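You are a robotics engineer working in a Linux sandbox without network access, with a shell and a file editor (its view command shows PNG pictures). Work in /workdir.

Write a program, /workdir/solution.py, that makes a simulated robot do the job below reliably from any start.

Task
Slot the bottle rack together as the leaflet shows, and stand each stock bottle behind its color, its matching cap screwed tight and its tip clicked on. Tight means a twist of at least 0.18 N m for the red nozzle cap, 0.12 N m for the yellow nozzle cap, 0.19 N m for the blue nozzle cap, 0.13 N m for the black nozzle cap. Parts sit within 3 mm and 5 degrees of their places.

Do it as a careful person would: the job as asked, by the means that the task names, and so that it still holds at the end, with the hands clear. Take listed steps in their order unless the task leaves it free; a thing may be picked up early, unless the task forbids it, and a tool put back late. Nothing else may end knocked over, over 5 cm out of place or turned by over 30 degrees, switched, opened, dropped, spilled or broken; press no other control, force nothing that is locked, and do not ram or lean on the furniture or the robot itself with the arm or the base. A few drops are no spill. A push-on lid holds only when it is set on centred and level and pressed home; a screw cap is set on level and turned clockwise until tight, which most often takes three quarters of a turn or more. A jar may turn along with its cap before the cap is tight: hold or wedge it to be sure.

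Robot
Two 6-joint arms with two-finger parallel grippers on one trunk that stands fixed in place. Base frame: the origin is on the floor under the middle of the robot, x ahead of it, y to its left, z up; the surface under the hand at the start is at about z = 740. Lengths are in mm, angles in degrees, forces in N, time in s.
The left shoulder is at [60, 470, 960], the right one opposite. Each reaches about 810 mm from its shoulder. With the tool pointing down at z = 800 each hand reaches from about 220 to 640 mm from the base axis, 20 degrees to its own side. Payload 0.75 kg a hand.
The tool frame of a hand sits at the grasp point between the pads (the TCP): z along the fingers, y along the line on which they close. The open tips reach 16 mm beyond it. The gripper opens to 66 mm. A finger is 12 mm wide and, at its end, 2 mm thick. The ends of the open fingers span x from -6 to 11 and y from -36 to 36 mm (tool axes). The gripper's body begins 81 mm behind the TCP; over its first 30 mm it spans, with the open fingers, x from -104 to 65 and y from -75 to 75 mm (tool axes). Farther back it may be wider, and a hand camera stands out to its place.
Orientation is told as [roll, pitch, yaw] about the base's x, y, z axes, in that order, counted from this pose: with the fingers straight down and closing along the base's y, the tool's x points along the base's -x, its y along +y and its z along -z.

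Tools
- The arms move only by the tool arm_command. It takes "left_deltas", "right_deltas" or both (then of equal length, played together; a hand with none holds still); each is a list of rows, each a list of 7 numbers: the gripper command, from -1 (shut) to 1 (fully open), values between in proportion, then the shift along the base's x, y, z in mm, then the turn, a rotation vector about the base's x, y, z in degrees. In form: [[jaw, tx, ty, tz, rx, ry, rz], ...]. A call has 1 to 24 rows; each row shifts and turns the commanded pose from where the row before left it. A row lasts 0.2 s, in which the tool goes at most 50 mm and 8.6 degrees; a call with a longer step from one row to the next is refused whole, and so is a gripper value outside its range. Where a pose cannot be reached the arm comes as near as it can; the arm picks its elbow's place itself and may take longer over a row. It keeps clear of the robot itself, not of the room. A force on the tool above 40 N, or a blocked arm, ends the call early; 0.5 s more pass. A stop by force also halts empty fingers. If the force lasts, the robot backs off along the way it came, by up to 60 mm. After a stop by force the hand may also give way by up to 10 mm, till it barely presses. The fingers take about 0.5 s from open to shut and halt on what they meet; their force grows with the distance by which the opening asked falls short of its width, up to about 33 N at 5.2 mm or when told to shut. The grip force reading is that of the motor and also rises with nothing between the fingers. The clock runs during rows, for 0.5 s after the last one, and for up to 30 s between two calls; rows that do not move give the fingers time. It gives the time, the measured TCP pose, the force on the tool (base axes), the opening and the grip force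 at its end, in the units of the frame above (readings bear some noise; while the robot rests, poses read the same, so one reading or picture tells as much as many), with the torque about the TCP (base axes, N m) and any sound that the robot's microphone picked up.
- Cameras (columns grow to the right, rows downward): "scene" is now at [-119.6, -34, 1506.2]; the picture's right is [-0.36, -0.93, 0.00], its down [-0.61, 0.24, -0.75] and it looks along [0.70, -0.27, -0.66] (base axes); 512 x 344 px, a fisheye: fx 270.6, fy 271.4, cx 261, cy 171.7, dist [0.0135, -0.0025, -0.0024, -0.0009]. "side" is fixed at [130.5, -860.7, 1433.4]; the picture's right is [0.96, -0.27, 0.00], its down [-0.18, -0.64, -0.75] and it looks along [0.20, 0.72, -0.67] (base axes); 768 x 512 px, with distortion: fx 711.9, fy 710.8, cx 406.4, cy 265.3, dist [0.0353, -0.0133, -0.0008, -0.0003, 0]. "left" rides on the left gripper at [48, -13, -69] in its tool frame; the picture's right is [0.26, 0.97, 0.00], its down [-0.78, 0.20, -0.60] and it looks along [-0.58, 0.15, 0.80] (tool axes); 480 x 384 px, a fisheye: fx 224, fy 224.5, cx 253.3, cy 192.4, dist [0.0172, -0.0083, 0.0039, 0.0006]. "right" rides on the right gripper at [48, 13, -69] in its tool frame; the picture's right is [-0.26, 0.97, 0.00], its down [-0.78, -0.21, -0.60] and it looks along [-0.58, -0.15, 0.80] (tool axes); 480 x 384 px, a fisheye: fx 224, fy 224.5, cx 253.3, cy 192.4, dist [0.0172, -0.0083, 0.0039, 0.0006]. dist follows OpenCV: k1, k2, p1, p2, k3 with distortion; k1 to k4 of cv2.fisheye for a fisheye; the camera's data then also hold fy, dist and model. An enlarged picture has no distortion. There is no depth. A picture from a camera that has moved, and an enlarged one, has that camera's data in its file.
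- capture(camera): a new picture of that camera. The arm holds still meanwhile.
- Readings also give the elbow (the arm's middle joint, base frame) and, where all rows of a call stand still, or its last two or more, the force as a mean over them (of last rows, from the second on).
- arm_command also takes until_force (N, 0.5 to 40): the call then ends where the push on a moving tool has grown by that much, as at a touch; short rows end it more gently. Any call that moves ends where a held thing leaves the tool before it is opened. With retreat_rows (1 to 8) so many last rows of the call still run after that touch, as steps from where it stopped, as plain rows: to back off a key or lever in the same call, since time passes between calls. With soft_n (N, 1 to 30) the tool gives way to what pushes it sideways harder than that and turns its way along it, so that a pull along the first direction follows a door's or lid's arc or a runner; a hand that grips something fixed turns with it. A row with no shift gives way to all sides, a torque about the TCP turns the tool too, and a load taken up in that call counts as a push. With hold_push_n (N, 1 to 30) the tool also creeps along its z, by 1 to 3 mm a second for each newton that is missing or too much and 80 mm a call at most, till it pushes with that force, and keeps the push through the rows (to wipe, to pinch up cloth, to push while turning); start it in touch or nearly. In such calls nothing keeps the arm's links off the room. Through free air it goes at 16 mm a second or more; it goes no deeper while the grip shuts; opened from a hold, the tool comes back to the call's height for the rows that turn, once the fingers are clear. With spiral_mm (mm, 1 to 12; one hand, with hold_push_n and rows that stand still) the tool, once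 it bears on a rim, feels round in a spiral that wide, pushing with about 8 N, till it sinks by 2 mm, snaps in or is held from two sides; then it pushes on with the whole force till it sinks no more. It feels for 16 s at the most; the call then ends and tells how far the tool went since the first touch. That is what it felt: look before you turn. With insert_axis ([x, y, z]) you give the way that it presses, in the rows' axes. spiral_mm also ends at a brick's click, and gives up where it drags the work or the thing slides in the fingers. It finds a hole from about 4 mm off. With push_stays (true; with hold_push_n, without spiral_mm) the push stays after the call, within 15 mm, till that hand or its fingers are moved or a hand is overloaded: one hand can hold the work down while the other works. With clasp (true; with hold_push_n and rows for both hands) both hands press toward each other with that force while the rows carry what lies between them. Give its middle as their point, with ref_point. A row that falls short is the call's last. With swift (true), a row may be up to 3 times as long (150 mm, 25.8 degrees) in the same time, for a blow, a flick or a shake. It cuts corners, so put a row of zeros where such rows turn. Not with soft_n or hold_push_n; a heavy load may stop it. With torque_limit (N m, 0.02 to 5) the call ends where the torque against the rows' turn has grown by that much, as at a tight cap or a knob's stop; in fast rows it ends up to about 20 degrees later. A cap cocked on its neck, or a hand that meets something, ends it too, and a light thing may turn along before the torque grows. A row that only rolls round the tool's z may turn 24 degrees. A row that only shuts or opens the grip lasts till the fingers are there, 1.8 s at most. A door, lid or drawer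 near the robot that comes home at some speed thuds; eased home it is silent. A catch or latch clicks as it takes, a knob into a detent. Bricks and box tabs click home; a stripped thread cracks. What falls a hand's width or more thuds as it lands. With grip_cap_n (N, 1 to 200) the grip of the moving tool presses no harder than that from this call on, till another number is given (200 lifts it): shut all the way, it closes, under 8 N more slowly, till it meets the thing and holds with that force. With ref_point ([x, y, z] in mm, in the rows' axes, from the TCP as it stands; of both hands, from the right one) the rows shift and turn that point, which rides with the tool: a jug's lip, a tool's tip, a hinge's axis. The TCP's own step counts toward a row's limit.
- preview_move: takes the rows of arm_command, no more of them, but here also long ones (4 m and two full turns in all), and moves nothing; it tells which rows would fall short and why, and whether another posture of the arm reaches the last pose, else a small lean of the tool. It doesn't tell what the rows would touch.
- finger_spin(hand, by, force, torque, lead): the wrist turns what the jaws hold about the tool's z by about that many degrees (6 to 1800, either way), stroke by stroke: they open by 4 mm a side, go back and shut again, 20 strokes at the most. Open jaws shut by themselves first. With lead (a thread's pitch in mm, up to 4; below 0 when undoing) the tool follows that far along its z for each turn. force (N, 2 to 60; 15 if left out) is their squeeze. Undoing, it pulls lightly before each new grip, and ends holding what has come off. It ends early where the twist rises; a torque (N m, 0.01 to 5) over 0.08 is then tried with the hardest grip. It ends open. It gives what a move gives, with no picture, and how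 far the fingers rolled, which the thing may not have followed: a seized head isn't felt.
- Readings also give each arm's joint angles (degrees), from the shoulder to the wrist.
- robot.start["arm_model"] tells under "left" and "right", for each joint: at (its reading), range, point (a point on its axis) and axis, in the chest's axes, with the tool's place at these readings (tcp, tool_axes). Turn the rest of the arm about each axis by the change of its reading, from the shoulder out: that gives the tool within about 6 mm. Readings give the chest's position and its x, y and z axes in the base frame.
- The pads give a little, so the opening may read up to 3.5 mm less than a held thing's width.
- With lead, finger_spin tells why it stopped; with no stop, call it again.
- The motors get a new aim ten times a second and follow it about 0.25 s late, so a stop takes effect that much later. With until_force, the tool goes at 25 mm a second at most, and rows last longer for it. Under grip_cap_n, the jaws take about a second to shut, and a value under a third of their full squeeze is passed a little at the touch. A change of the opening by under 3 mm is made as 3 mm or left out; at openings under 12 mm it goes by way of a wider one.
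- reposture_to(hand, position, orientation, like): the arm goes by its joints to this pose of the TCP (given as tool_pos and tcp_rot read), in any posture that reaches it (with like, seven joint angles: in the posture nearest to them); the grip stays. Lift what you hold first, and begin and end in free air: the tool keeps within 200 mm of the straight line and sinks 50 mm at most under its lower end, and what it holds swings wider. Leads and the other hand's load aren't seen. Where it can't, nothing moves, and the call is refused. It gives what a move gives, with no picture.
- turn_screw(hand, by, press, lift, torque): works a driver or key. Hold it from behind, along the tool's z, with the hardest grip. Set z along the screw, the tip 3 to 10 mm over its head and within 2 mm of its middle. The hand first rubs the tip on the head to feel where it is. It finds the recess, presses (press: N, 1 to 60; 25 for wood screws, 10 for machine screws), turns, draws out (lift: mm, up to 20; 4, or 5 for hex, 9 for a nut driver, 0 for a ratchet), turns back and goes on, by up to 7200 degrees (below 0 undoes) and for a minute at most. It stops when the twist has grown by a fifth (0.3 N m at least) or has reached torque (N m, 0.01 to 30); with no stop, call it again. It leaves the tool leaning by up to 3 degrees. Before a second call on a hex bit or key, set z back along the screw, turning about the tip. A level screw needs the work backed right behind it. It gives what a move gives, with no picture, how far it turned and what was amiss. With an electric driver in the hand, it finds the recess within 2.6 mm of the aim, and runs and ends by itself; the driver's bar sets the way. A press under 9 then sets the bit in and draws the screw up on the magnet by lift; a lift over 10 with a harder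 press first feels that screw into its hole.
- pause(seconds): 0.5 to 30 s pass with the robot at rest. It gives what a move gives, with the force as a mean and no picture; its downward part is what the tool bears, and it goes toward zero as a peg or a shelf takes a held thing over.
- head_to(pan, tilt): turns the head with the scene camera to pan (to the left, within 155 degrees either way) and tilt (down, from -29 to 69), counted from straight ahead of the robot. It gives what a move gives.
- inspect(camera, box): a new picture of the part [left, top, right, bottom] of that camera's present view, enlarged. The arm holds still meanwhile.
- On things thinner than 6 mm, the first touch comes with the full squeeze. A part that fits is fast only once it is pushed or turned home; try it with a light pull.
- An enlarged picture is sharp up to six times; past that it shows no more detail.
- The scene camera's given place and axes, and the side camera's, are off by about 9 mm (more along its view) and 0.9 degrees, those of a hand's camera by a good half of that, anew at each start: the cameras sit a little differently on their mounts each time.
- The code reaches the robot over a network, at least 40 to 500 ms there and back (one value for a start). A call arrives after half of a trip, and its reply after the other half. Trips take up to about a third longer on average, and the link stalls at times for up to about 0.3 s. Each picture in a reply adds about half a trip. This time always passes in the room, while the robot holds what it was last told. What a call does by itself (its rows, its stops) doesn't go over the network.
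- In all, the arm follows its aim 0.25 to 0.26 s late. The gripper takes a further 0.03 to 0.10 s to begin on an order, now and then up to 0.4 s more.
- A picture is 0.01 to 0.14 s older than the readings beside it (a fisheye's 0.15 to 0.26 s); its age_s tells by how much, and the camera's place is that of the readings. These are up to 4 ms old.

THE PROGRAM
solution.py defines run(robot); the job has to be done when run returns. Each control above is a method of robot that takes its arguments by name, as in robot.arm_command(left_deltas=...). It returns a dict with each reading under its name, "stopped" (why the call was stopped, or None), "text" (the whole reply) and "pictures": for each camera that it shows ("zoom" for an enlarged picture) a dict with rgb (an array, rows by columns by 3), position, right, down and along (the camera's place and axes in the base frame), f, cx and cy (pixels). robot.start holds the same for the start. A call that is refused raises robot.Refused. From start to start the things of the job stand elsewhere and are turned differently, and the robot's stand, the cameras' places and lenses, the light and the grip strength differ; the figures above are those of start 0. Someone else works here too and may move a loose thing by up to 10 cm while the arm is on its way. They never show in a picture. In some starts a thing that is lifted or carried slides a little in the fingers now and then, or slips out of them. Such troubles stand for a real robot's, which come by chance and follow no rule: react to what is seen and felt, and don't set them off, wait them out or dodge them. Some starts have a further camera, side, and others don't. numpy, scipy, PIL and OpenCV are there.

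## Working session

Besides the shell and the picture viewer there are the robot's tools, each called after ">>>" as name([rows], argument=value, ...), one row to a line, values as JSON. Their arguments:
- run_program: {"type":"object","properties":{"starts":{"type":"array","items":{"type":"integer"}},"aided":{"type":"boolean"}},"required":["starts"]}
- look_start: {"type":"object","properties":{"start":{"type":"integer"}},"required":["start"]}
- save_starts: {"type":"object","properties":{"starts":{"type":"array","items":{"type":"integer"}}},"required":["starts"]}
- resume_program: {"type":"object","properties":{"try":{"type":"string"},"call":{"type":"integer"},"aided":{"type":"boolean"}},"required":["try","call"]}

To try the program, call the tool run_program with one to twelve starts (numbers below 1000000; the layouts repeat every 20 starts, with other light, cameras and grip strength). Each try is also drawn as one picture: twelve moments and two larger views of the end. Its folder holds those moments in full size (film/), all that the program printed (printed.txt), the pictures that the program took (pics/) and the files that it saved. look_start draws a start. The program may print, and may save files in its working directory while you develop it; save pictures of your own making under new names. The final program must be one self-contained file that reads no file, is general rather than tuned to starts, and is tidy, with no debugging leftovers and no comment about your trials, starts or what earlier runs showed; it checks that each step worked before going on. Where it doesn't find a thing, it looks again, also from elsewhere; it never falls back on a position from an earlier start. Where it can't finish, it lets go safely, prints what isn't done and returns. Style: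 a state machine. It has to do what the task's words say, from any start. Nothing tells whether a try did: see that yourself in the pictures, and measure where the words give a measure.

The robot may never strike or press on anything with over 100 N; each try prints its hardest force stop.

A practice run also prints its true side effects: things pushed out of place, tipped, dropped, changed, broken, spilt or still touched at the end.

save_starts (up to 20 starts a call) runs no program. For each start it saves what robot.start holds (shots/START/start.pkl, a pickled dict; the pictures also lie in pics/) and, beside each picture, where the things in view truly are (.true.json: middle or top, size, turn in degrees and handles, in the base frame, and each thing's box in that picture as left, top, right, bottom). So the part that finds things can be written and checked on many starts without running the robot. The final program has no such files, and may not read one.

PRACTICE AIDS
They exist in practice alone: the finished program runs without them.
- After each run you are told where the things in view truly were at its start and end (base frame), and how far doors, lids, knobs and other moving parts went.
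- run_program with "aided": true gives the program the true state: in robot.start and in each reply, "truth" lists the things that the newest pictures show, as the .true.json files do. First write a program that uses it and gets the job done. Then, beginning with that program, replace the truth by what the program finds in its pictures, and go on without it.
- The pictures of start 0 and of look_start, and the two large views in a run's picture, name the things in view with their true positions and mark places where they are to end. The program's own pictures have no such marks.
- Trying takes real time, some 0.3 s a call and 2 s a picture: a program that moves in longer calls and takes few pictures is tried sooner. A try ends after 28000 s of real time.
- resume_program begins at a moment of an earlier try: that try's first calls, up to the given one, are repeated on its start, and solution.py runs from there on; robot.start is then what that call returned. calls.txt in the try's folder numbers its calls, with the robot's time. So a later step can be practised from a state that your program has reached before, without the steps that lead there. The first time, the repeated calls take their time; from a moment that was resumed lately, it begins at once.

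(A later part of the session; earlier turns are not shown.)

View /workdir/tmp/s1.png

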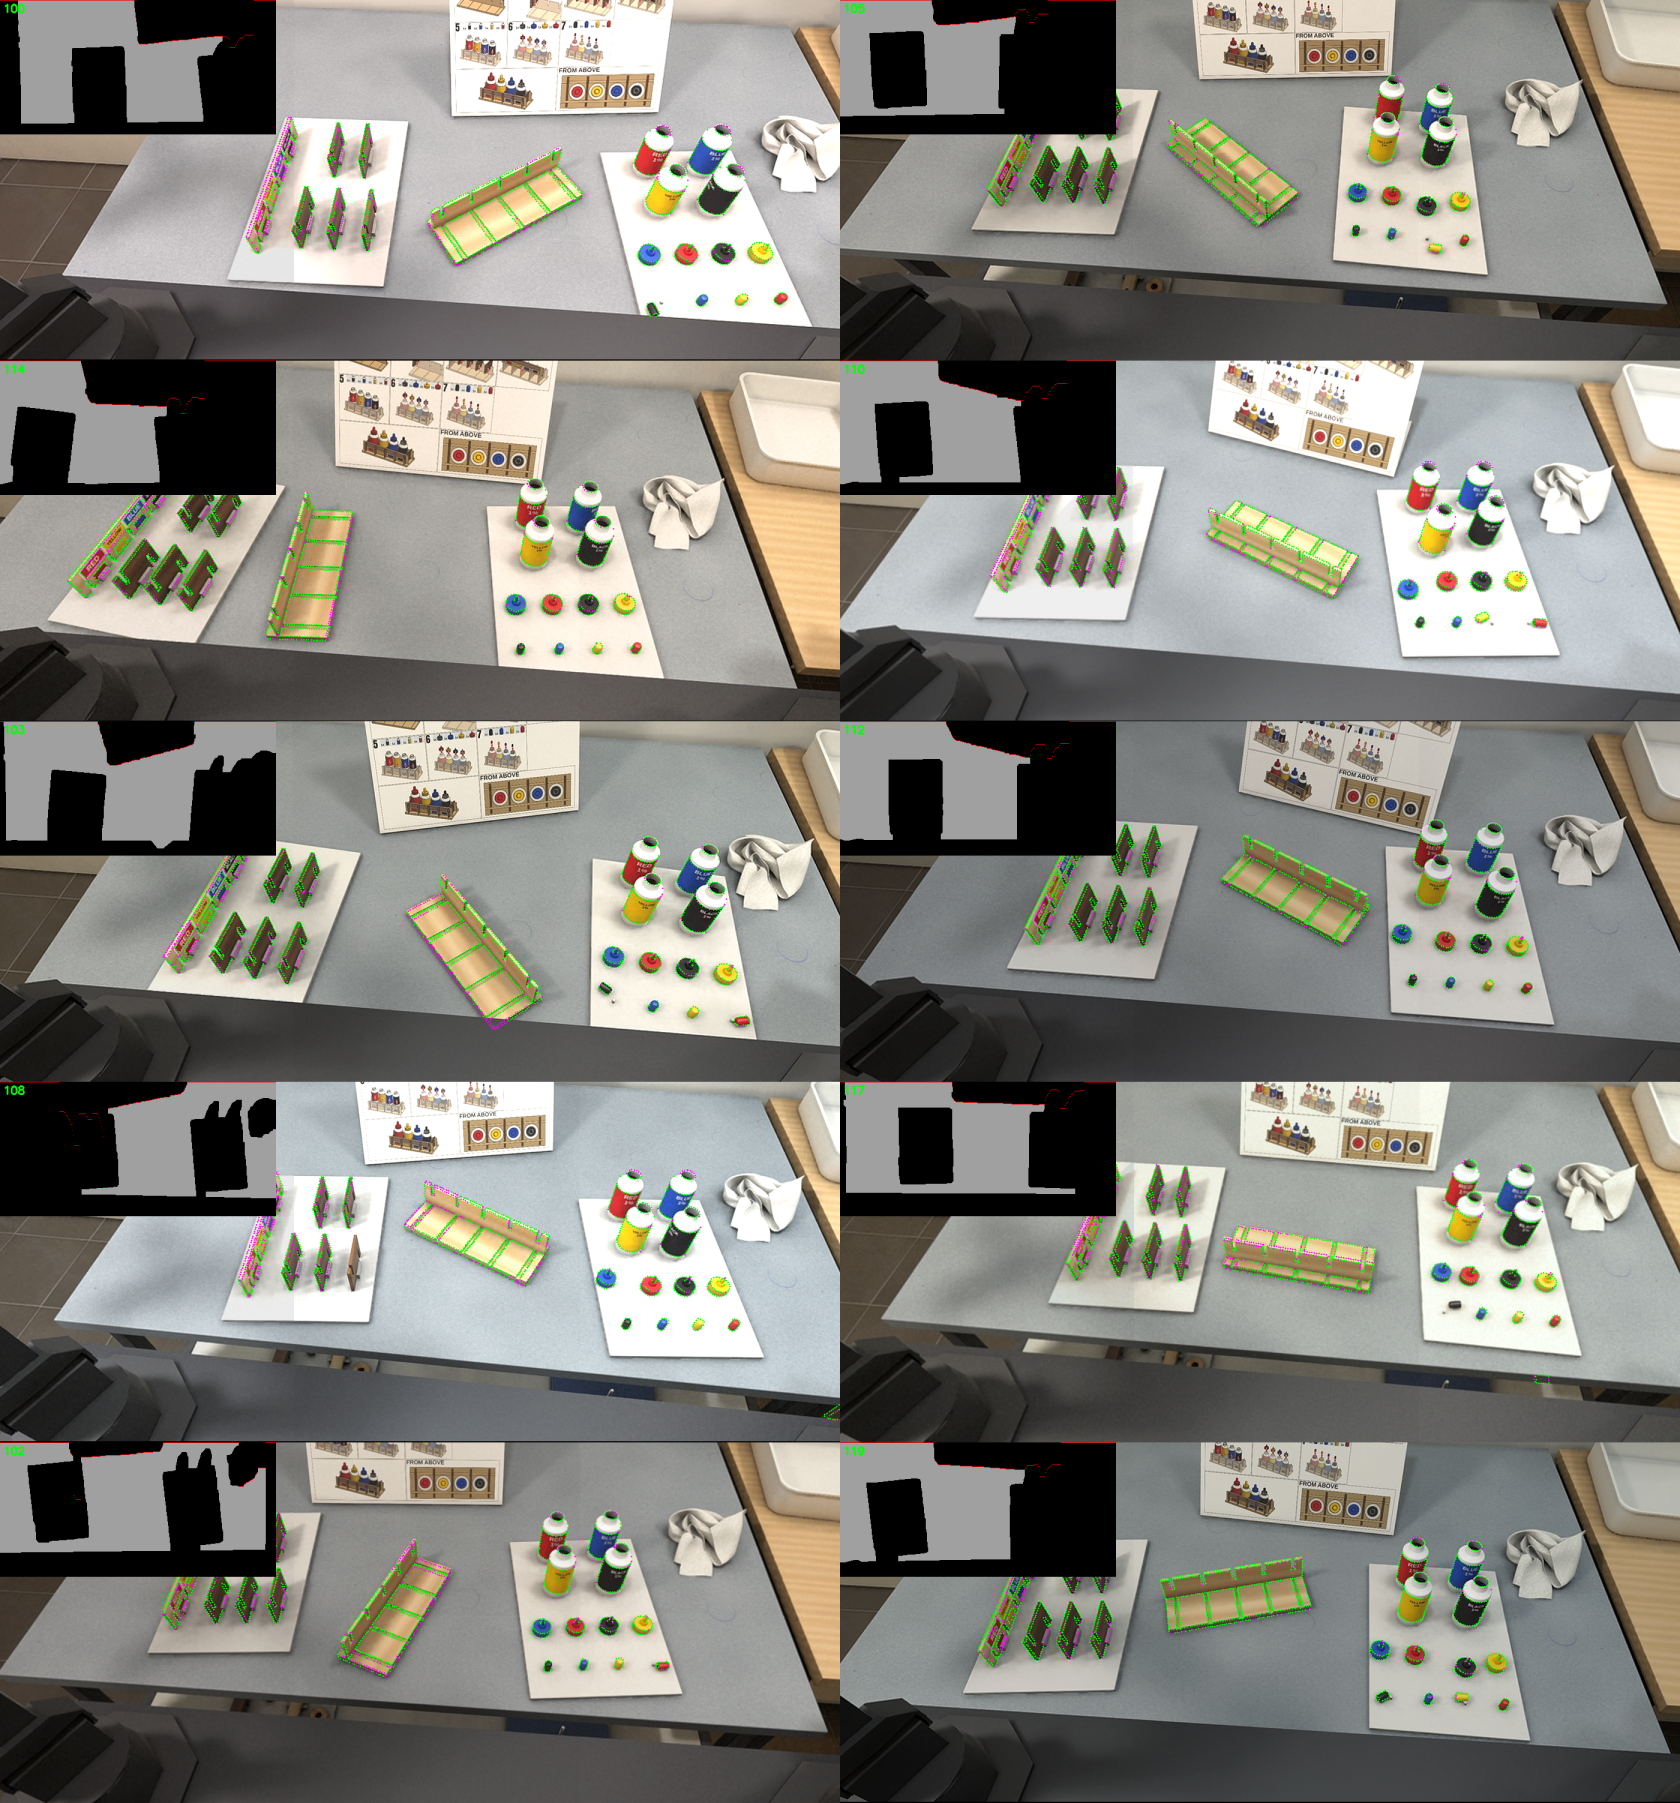

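```bash
cd /workdir; wc -l src/* exp/* tmp/*.py; cat src/a_geom.py src/b_shapes.py
```

```text
   153 src/a_geom.py
   240 src/b_shapes.py
   422 src/c_vision.py
   245 src/d_arm.py
   242 src/e_world.py
    25 exp/e1.py
     7 exp/e10.py
    10 exp/e2.py
    26 exp/e3.py
    22 exp/e4.py
    21 exp/e5.py
    74 exp/e6.py
    70 exp/e7.py
    99 exp/e8.py
    58 exp/e9.py
    26 exp/lib0.py
    46 exp/lib1.py
    15 tmp/b1.py
     8 tmp/b2.py
    15 tmp/b3.py
    14 tmp/b4.py
    16 tmp/c1.py
    34 tmp/c2.py
    51 tmp/draw.py
     6 tmp/env.py
    25 tmp/id.py
     9 tmp/id2.py
    16 tmp/j1.py
    15 tmp/j2.py
    11 tmp/j3.py
    36 tmp/k1.py
     5 tmp/k2.py
    37 tmp/k3.py
    13 tmp/m1.py
     8 tmp/o1.py
    22 tmp/off.py
     8 tmp/p1.py
    20 tmp/plot.py
    14 tmp/sheet.py
    16 tmp/t1.py
    19 tmp/t2.py
    22 tmp/t3.py
    17 tmp/t4.py
     6 tmp/t5.py
    61 tmp/t6.py
     7 tmp/truth.py
  2332 total
import functools
import math
import numpy as np
import cv2
from scipy.linalg import block_diag
from scipy.ndimage import median_filter
from scipy.spatial import ConvexHull
from scipy.spatial.transform import Rotation

DOWN = np.diag([-1.0, 1.0, -1.0])
UP = np.array([0.0, 0.0, 1.0])


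def vec(*values):
    return np.array(values, float)


def unit(v):
    return np.asarray(v, float) / np.linalg.norm(v)


def turn(rotvec_deg):
    return cv2.Rodrigues(np.radians(np.asarray(rotvec_deg, float)))[0]


def rotvec(R):
    return Rotation.from_matrix(R).as_rotvec(degrees=True)


def rot_z(deg):
    c, s = math.cos(math.radians(deg)), math.sin(math.radians(deg))
    return np.array([[c, -s, 0], [s, c, 0], [0, 0, 1.0]])


def rot_y(deg):
    c, s = math.cos(math.radians(deg)), math.sin(math.radians(deg))
    return np.array([[c, 0, s], [0, 1.0, 0], [-s, 0, c]])


def rot_x(deg):
    c, s = math.cos(math.radians(deg)), math.sin(math.radians(deg))
    return np.array([[1.0, 0, 0], [0, c, -s], [0, s, c]])


def pose(p=(0, 0, 0), R=None):
    T = np.eye(4)
    T[:3, 3] = p
    if R is not None:
        T[:3, :3] = R
    return T


def inv(T):
    return pose(-T[:3, :3].T @ T[:3, 3], T[:3, :3].T)


def apply(T, points):
    return np.asarray(points, float) @ T[:3, :3].T + T[:3, 3]


def shifted(T, d):
    return pose(T[:3, 3] + d, T[:3, :3])


def wrap(deg):
    return (deg + 180.0) % 360.0 - 180.0


def heading(v):
    return math.degrees(math.atan2(v[1], v[0]))


def angle_between(a, b):
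    return math.degrees(math.acos(np.clip(unit(a) @ unit(b), -1, 1)))


def tool_rotation(yaw, lean=0.0):
    """Fingers down, leaning by `lean` toward the heading `yaw`; the camera trails that heading."""
    return rot_z(yaw) @ rot_y(-lean) @ DOWN


class Chain:
    """Kinematics of one arm: waist, shoulder, elbow and a spherical wrist."""

    def __init__(self, model, chest):
        used = [0, 1, 3, 4, 5, 6]
        point, axis = np.array(model["point"]), np.array(model["axis"])
        self.limits = np.array(model["range"])[used]
        self.shoulder = point[1] + chest
        self.side = math.copysign(1.0, axis[0][2])
        upper = point[3] - point[1]
        self.upper = np.linalg.norm(upper)
        self.fore = np.linalg.norm(point[5] - point[3])
        self.hand = np.linalg.norm(np.array(model["tcp"]) - point[5])
        ahead = rot_z(self.side * model["at"][0])[:, 0]
        self.crook = math.degrees(math.atan2(upper @ ahead, upper[2])) - model["at"][1]

    def frames(self, q):
        """Elbow, wrist and tool pose at the joint angles q."""
        waist = rot_z(self.side * q[0])
        elbow = self.shoulder + waist @ rot_y(q[1] + self.crook)[:, 2] * self.upper
        fore = waist @ rot_y(q[1] + q[2])
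        wrist = elbow + fore[:, 2] * self.fore
        R = fore @ rot_z(self.side * q[3]) @ rot_y(q[4]) @ rot_z(self.side * q[5])
        return elbow, wrist, pose(wrist + R[:, 2] * self.hand, R)

    def forward(self, q):
        return self.frames(q)[2]

    def solve(self, T, near=None):
        """Joint angles (elbow up, forearm rolled by under 90 degrees) for the tool pose T, or None."""
        d = T[:3, 3] - T[:3, 2] * self.hand - self.shoulder
        r, span = math.hypot(d[0], d[1]), np.linalg.norm(d)
        bend = (span ** 2 - self.upper ** 2 - self.fore ** 2) / (2 * self.upper * self.fore)
        if abs(bend) >= 1:
            return None
        bend = math.acos(bend)
        lift = math.atan2(r, d[2]) - math.atan2(self.fore * math.sin(bend), self.upper + self.fore * math.cos(bend))
        q = np.zeros(6)
        q[0] = self.side * heading(d)
        q[1] = math.degrees(lift) - self.crook
        q[2] = math.degrees(bend) + self.crook
        W = (rot_z(self.side * q[0]) @ rot_y(q[1] + q[2])).T @ T[:3, :3]
        q[3] = self.side * math.degrees(math.atan2(W[1, 2], W[0, 2]))
        q[4] = math.degrees(math.acos(np.clip(W[2, 2], -1, 1)))
        q[5] = self.side * math.degrees(math.atan2(W[2, 1], -W[2, 0]))
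        if abs(q[3]) > 90:
            q[3:] = wrap(q[3] + 180), -q[4], wrap(q[5] + 180)
        if near is not None:
            q[5] = near[5] + wrap(q[5] - near[5])
        return q

    def jacobian(self, q):
        """Tool shift (mm) and turn (degrees) for one degree of each joint."""
        T = self.forward(q)
        J = np.zeros((6, 6))
        for j in range(6):
            U = self.forward(q + 0.01 * np.eye(6)[j])
            J[:, j] = np.r_[U[:3, 3] - T[:3, 3], rotvec(U[:3, :3] @ T[:3, :3].T)] / 0.01
        return J


def read_pose(reply, hand):
    roll, pitch, yaw = reply[hand + "_tcp_rot"]
    return pose(reply[hand + "_tool_pos"], rot_z(yaw) @ rot_y(pitch) @ rot_x(roll) @ DOWN)


def read_joints(reply, hand):
    return np.array(reply[hand + "_joint angles"], float)[[0, 1, 3, 4, 5, 6]]


def pose_angles(T):
    return Rotation.from_matrix(T[:3, :3] @ DOWN).as_euler("xyz", degrees=True)


# ---------------------------------------------------------------- solid models

PINE, WALNUT, RED, YELLOW, BLUE, BLACK, WHITE, TABLE, OPEN, SHEEN, BORE = range(11)
COLORS = {"red": RED, "yellow": YELLOW, "blue": BLUE, "black": BLACK}


class Faceted:
    """A union of convex pieces, with the straight edges that a camera can follow. `blocks` are boxes
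    that enclose it; `labels` are (left, right, bottom, top, material) on its face toward -y."""

    def __init__(self, material, pieces, edges, blocks=(), labels=(), step=2.0):
        self.material, self.blocks, self.labels = material, np.array(blocks, float), labels
        width = max(len(piece) for piece in pieces)
        self.planes = np.array([list(piece) + [piece[0]] * (width - len(piece)) for piece in pieces], np.float32)
        points, tangents = [], []
        for a, b in edges:
            a, b = vec(*a), vec(*b)
            n = max(1, int(np.linalg.norm(b - a) / step))
            points += [a + (b - a) * (i + 0.5) / n for i in range(n)]
            tangents += [(b - a) / n] * n
        self.points, self.tangents = np.array(points), np.array(tangents)
        corners = np.array(edges, float).reshape(-1, 3)
        self.middle = (corners.min(0) + corners.max(0)) / 2
        self.radius = np.linalg.norm(corners - self.middle, axis=1).max() + 2

    def outline(self, eye):
        return self.points, self.tangents

    def cast(self, eye, rays):
        """Distance to the first hit, and its material and normal."""
        normals = self.planes[..., :3]
        slope = (rays.astype(np.float32) @ normals.reshape(-1, 3).T).reshape(len(rays), *normals.shape[:2])
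        slope[np.abs(slope) < 1e-7] = 1e-7
        t = (self.planes[..., 3] - normals @ eye).astype(np.float32) / slope
        entries = np.where(slope < 0, t, -np.inf)
        enter = entries.max(2)
        leave = np.where(slope > 0, t, np.inf).min(2)
        enter = np.where((enter < leave) & (enter > 0), enter, np.inf)
        rows, piece = np.arange(len(rays)), enter.argmin(1)
        depth, normal = enter[rows, piece], normals[piece, entries[rows, piece].argmax(1)]
        material = np.full(len(rays), self.material)
        x, _, z = (eye + rays * np.minimum(depth, 1e4)[:, None]).T
        for left, right, bottom, top, paint in self.labels:
            material[(normal[:, 1] < -0.9) & (left < x) & (x < right) & (bottom < z) & (z < top)] = paint
        return depth, material, normal

    def gap(self, points):
        """How far the points lie outside."""
        return box_gap(np.maximum(self.blocks[:, :1] - points, points - self.blocks[:, 1:]))


def box_gap(excess):
    return (np.linalg.norm(np.maximum(excess, 0), axis=-1) + np.minimum(excess.max(-1), 0)).min(0)


def box_planes(low, high):
    return [(*(-np.eye(3)[k]), -low[k]) for k in range(3)] + [(*np.eye(3)[k], high[k]) for k in range(3)]


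def notched_plate(half, y, z, top=(), bottom=(), bevel=0.25):
    """Pieces and edges of a plate along x; each notch is (middle, width, depth)."""
    notches = sorted([(*n, True) for n in top] + [(*n, False) for n in bottom])
    pieces, start = [], -half
    for middle, width, depth, on_top in notches:
        pieces.append(box_planes((start, y[0], z[0]), (middle - width / 2, y[1], z[1])))
        low, high = (z[0], z[1] - depth) if on_top else (z[0] + depth, z[1])
        pieces.append(box_planes((middle - width / 2 - 1, y[0], low), (middle + width / 2 + 1, y[1], high)))
        start = middle + width / 2
    pieces.append(box_planes((start, y[0], z[0]), (half, y[1], z[1])))
    end, z0, z1 = half - bevel, z[0] + bevel, z[1] - bevel
    ring = [(-end, z0)]
    for middle, width, depth in sorted(bottom):
        w = width / 2 + bevel
        ring += [(middle - w, z0), (middle - w, z0 + depth), (middle + w, z0 + depth), (middle + w, z0)]
    ring += [(end, z0), (end, z1)]
    for middle, width, depth in sorted(top, reverse=True):
        w = width / 2 + bevel
        ring += [(middle + w, z1), (middle + w, z1 - depth), (middle - w, z1 - depth), (middle - w, z1)]
    ring.append((-end, z1))
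    faces = (y[0] + bevel, y[1] - bevel)
    edges = [((a[0], face, a[1]), (b[0], face, b[1])) for a, b in zip(ring, ring[1:] + ring[:1]) for face in faces]
    edges += [((x, faces[0], h), (x, faces[1], h)) for x, h in ring]
    return pieces, edges


class Turned:
    """A body of revolution about z. Each profile row is radius, height, the material up to
    the next row, and whether the circle there shows as an edge. `drums` (radius, top) enclose it."""

    def __init__(self, material, profile, drums, step=1.0):
        self.material, self.drums, self.step = material, np.array(drums, float), step
        table = np.array(profile, float)
        self.r0, self.z0, self.r1, self.z1 = table[:-1, 0], table[:-1, 1], table[1:, 0], table[1:, 1]
        self.materials = table[:-1, 2].astype(int)
        self.middle = vec(0, 0, (table[:, 1].min() + table[:, 1].max()) / 2)
        self.radius = np.hypot(table[:, 0], table[:, 1] - self.middle[2]).max() + 2
        points, tangents = [], []
        for r, z, _, shows in profile:
            if shows:
                n = int(2 * math.pi * r / step)
                a = np.arange(n) * 2 * math.pi / n
                points.append(np.c_[r * np.cos(a), r * np.sin(a), np.full(n, z)])
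                tangents.append(np.c_[-np.sin(a), np.cos(a), np.zeros(n)] * step)
        self.points, self.tangents = np.vstack(points), np.vstack(tangents)

    def outline(self, eye):
        points, tangents = [self.points], [self.tangents]
        bearing, distance = math.atan2(eye[1], eye[0]), math.hypot(eye[0], eye[1]) + 1e-9
        for r0, z0, r1, z1 in zip(self.r0, self.z0, self.r1, self.z1):
            if z1 - z0 < 0.5:
                continue
            grazing = (r0 + (r1 - r0) * (eye[2] - z0) / (z1 - z0)) / distance
            if abs(grazing) < 1:
                n = max(1, int(math.hypot(r1 - r0, z1 - z0) / self.step))
                for a in (bearing - math.acos(grazing), bearing + math.acos(grazing)):
                    low, high = vec(r0 * math.cos(a), r0 * math.sin(a), z0), vec(r1 * math.cos(a), r1 * math.sin(a), z1)
                    points.append(low + np.outer((np.arange(n) + 0.5) / n, high - low))
                    tangents.append(np.tile((high - low) / n, (n, 1)))
        return np.vstack(points), np.vstack(tangents)

    def cast(self, eye, rays):
        dr, dz = self.r1 - self.r0, self.z1 - self.z0
        dz = np.where(np.abs(dz) < 0.01, 0.01, dz)
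        k = dr / dz
        base, rate = self.r0 + k * (eye[2] - self.z0), rays[:, 2:] * k
        a = (rays[:, :2] ** 2).sum(1)[:, None] - rate ** 2
        b = (rays[:, :2] @ eye[:2])[:, None] - rate * base
        square = b * b - a * (eye[:2] @ eye[:2] - base ** 2)
        root = np.sqrt(np.maximum(square, 0))
        t = np.stack([-b - root, -b + root]) / np.where(np.abs(a) < 1e-12, 1e-12, a)
        share = (eye[2] + t * rays[:, 2:] - self.z0) / dz
        t = np.where((square > 0) & (share >= 0) & (share <= 1) & (t > 0), t, np.inf).min(0)
        part = t.argmin(1)
        t = t[np.arange(len(rays)), part]
        outward = eye[:2] + rays[:, :2] * np.where(np.isfinite(t), t, 0)[:, None]
        outward /= np.linalg.norm(outward, axis=1, keepdims=True) + 1e-9
        normal = np.c_[outward * dz[part, None], -dr[part]] / np.hypot(dr, dz)[part, None]
        return t, self.materials[part], normal

    def gap(self, points):
        height = np.maximum(points[:, 2] - self.drums[:, 1:], -points[:, 2])
        return box_gap(np.dstack([np.hypot(points[:, 0], points[:, 1]) - self.drums[:, :1], height]))


def hull_planes(points):
    return [(*row[:3], -row[3]) for row in np.unique(ConvexHull(points).equations.round(5), axis=0)]


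@functools.lru_cache(maxsize=64)
def fingers_shape(opening, margin=0.0):
    """Both fingers in the tool's frame, fattened outward by `margin`."""
    pieces, edges = [], []
    for side in (-1, 1):
        def section(back):
            inner = opening / 2 - 0.2 + 0.09 * back
            outer = inner + 1.15 + 0.303 * back
            near, far = 8.93 + 0.216 * back, -1.0 - 0.343 * back
            return [(x, side * y, FINGER_END - back) for x, y in ((near, inner), (far, inner), (far, outer), (near, outer))]

        end = section(0)
        knuckle = [(x, side * (opening / 2 + y), z) for y in (4.5, 27)
                   for x, z in ((18, -27), (30, -41), (33.5, -48), (30, -56), (24, -80), (-24, -80), (-24, -45))]
        for corners in (end + section(66), knuckle):
            pieces.append([(*p[:3], p[3] + (margin if p[1] * side > -0.9 else 0)) for p in hull_planes(corners)])
        edges += [(end[0], end[1]), (end[3], section(30)[3]), (end[1], section(52)[1])]
    shape = Faceted(BLACK, pieces, edges, step=1.0)
    shape.middle, shape.radius = vec(0, 0, -30), 200.0
    return shape


@functools.lru_cache(maxsize=64)
def hand_beads(opening):
    """Balls (x, y, z, radius) that fill the fingers, the gripper's body and the camera, in the tool's frame."""
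    beads = []
    for back in (1, 6, 11, 17, 24, 32, 41, 51, 62):
        r = 0.6 + 0.15 * back
        across = np.linspace(-1 - 0.343 * back + r, 8.9 + 0.216 * back - r, 3)
        beads += [(x, side * (opening / 2 + 0.09 * back + r), FINGER_END - back, r) for x in across for side in (-1, 1)]
    knuckles = ((8, -34), (22, -48), (0, -52), (-14, -54), (16, -68), (-14, -70))
    beads += [(x, side * (opening / 2 + 16), z, 12) for x, z in knuckles for side in (-1, 1)]
    beads += [(x, y, z, 14) for x in np.linspace(-92, 52, 9) for y in np.linspace(-62, 62, 8) for z in (-94, -126)
              if abs(y) < 50 or abs(x + 5) < 45]
    beads += [(x, y, z, 11) for x, z in ((60, -66), (66, -76), (48, -74)) for y in (-30, -15, 0, 15, 30)]
    return np.array(beads + [(0, 0, -165, 50), (0, 0, -200, 50)], float)


FINGER_END, FINGER_MIDDLE = 16.0, 4.0
PITCH, SLOT, HALF_SPAN = 57.0, 6.8, 28.5
FLOOR_TOP, GROOVE_FLOOR, RACK_TOP = 12.0, 9.0, 62.0
STATIONS = [PITCH * k for k in range(-2, 3)]
CELLS = {name: PITCH * (k - 1.5) for k, name in enumerate(COLORS)}
DIVIDER_HEIGHT, RAIL_HEIGHT, BOTTLE_HEIGHT, CAP_HEIGHT, TIP_HEIGHT = 53.0, 50.0, 106.0, 33.5, 18.7


def rack_base_shape():
    floor = notched_plate(132, (-48, 48), (0, FLOOR_TOP), top=[(x, SLOT, FLOOR_TOP - GROOVE_FLOOR) for x in STATIONS])
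    wall = notched_plate(132, (HALF_SPAN - 3, HALF_SPAN + 3), (FLOOR_TOP, RACK_TOP), top=[(x, SLOT, 25.7) for x in STATIONS])
    blocks = [((-132, -48, 0), (132, 48, FLOOR_TOP)), ((-132, HALF_SPAN - 3, 0), (132, HALF_SPAN + 3, RACK_TOP))]
    return Faceted(PINE, floor[0] + wall[0], floor[1] + wall[1], blocks)


def divider_shape():
    pieces, edges = notched_plate(44, (-3, 3), (0, DIVIDER_HEIGHT), [(-HALF_SPAN, SLOT, 28)], [(HALF_SPAN, SLOT, 28.3)])
    return Faceted(WALNUT, pieces, edges, [((-44, -3, 0), (44, 3, DIVIDER_HEIGHT))], step=1.0)


def rail_shape():
    pieces, edges = notched_plate(132, (-3, 3), (0, RAIL_HEIGHT), bottom=[(x, SLOT, 24.5) for x in STATIONS])
    labels = [(-114, 114, 26.5, 47.5, WHITE)]
    for name, x in CELLS.items():
        labels += [(x - 25.5, x + 25.5, 28.5, 45.3, COLORS[name]), (x - 14.8, x + 14.8, 6, 20, COLORS[name])]
    for left, right, bottom, top, _ in labels[1:]:
        ring = [(left, -3, bottom), (right, -3, bottom), (right, -3, top), (left, -3, top)]
        edges += zip(ring, ring[1:] + ring[:1])
    return Faceted(PINE, pieces, edges, [((-132, -3, 0), (132, 3, RAIL_HEIGHT))], labels, step=1.5)


def bottle_shape(c):
    return Turned(c, [(0, 0, WHITE, 0), (21.5, 0, WHITE, 0), (23.4, 2, WHITE, 0), (23.4, 14, c, 1), (23.4, 79, WHITE, 1),
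                      (23.4, 84, WHITE, 0), (21.8, 87.5, WHITE, 0), (13, 93, WHITE, 0), (13, BOTTLE_HEIGHT, WHITE, 0),
                      (12.2, BOTTLE_HEIGHT, BORE, 1), (12.2, 92, BORE, 0), (0, 92, BORE, 0)], [(23.5, 89), (13, BOTTLE_HEIGHT)])


def cap_shape(c):
    return Turned(c, [(0, 0, c, 0), (16.2, 0, c, 1), (16.2, 13, c, 1), (7.2, 13, c, 0), (4.6, 18.5, c, 0), (3, 18.5, c, 0),
                      (3, 27, c, 0), (1.7, CAP_HEIGHT, c, 1), (0, CAP_HEIGHT, c, 0)],
                  [(16.3, 13), (7, 18.5), (3, CAP_HEIGHT)], step=0.6)


def tip_shape(c):
    return Turned(c, [(0, 0, c, 0), (6.25, 0, c, 1), (6.25, 15, c, 0), (5.6, 17, c, 0), (4.2, TIP_HEIGHT - 0.2, c, 1),
                      (0, TIP_HEIGHT, c, 0)], [(6.25, TIP_HEIGHT)], step=0.5)


BASE, DIVIDER, RAIL = rack_base_shape(), divider_shape(), rail_shape()
BOTTLE = {name: bottle_shape(c) for name, c in COLORS.items()}
CAP = {name: cap_shape(c) for name, c in COLORS.items()}
TIP = {name: tip_shape(c) for name, c in COLORS.items()}
```

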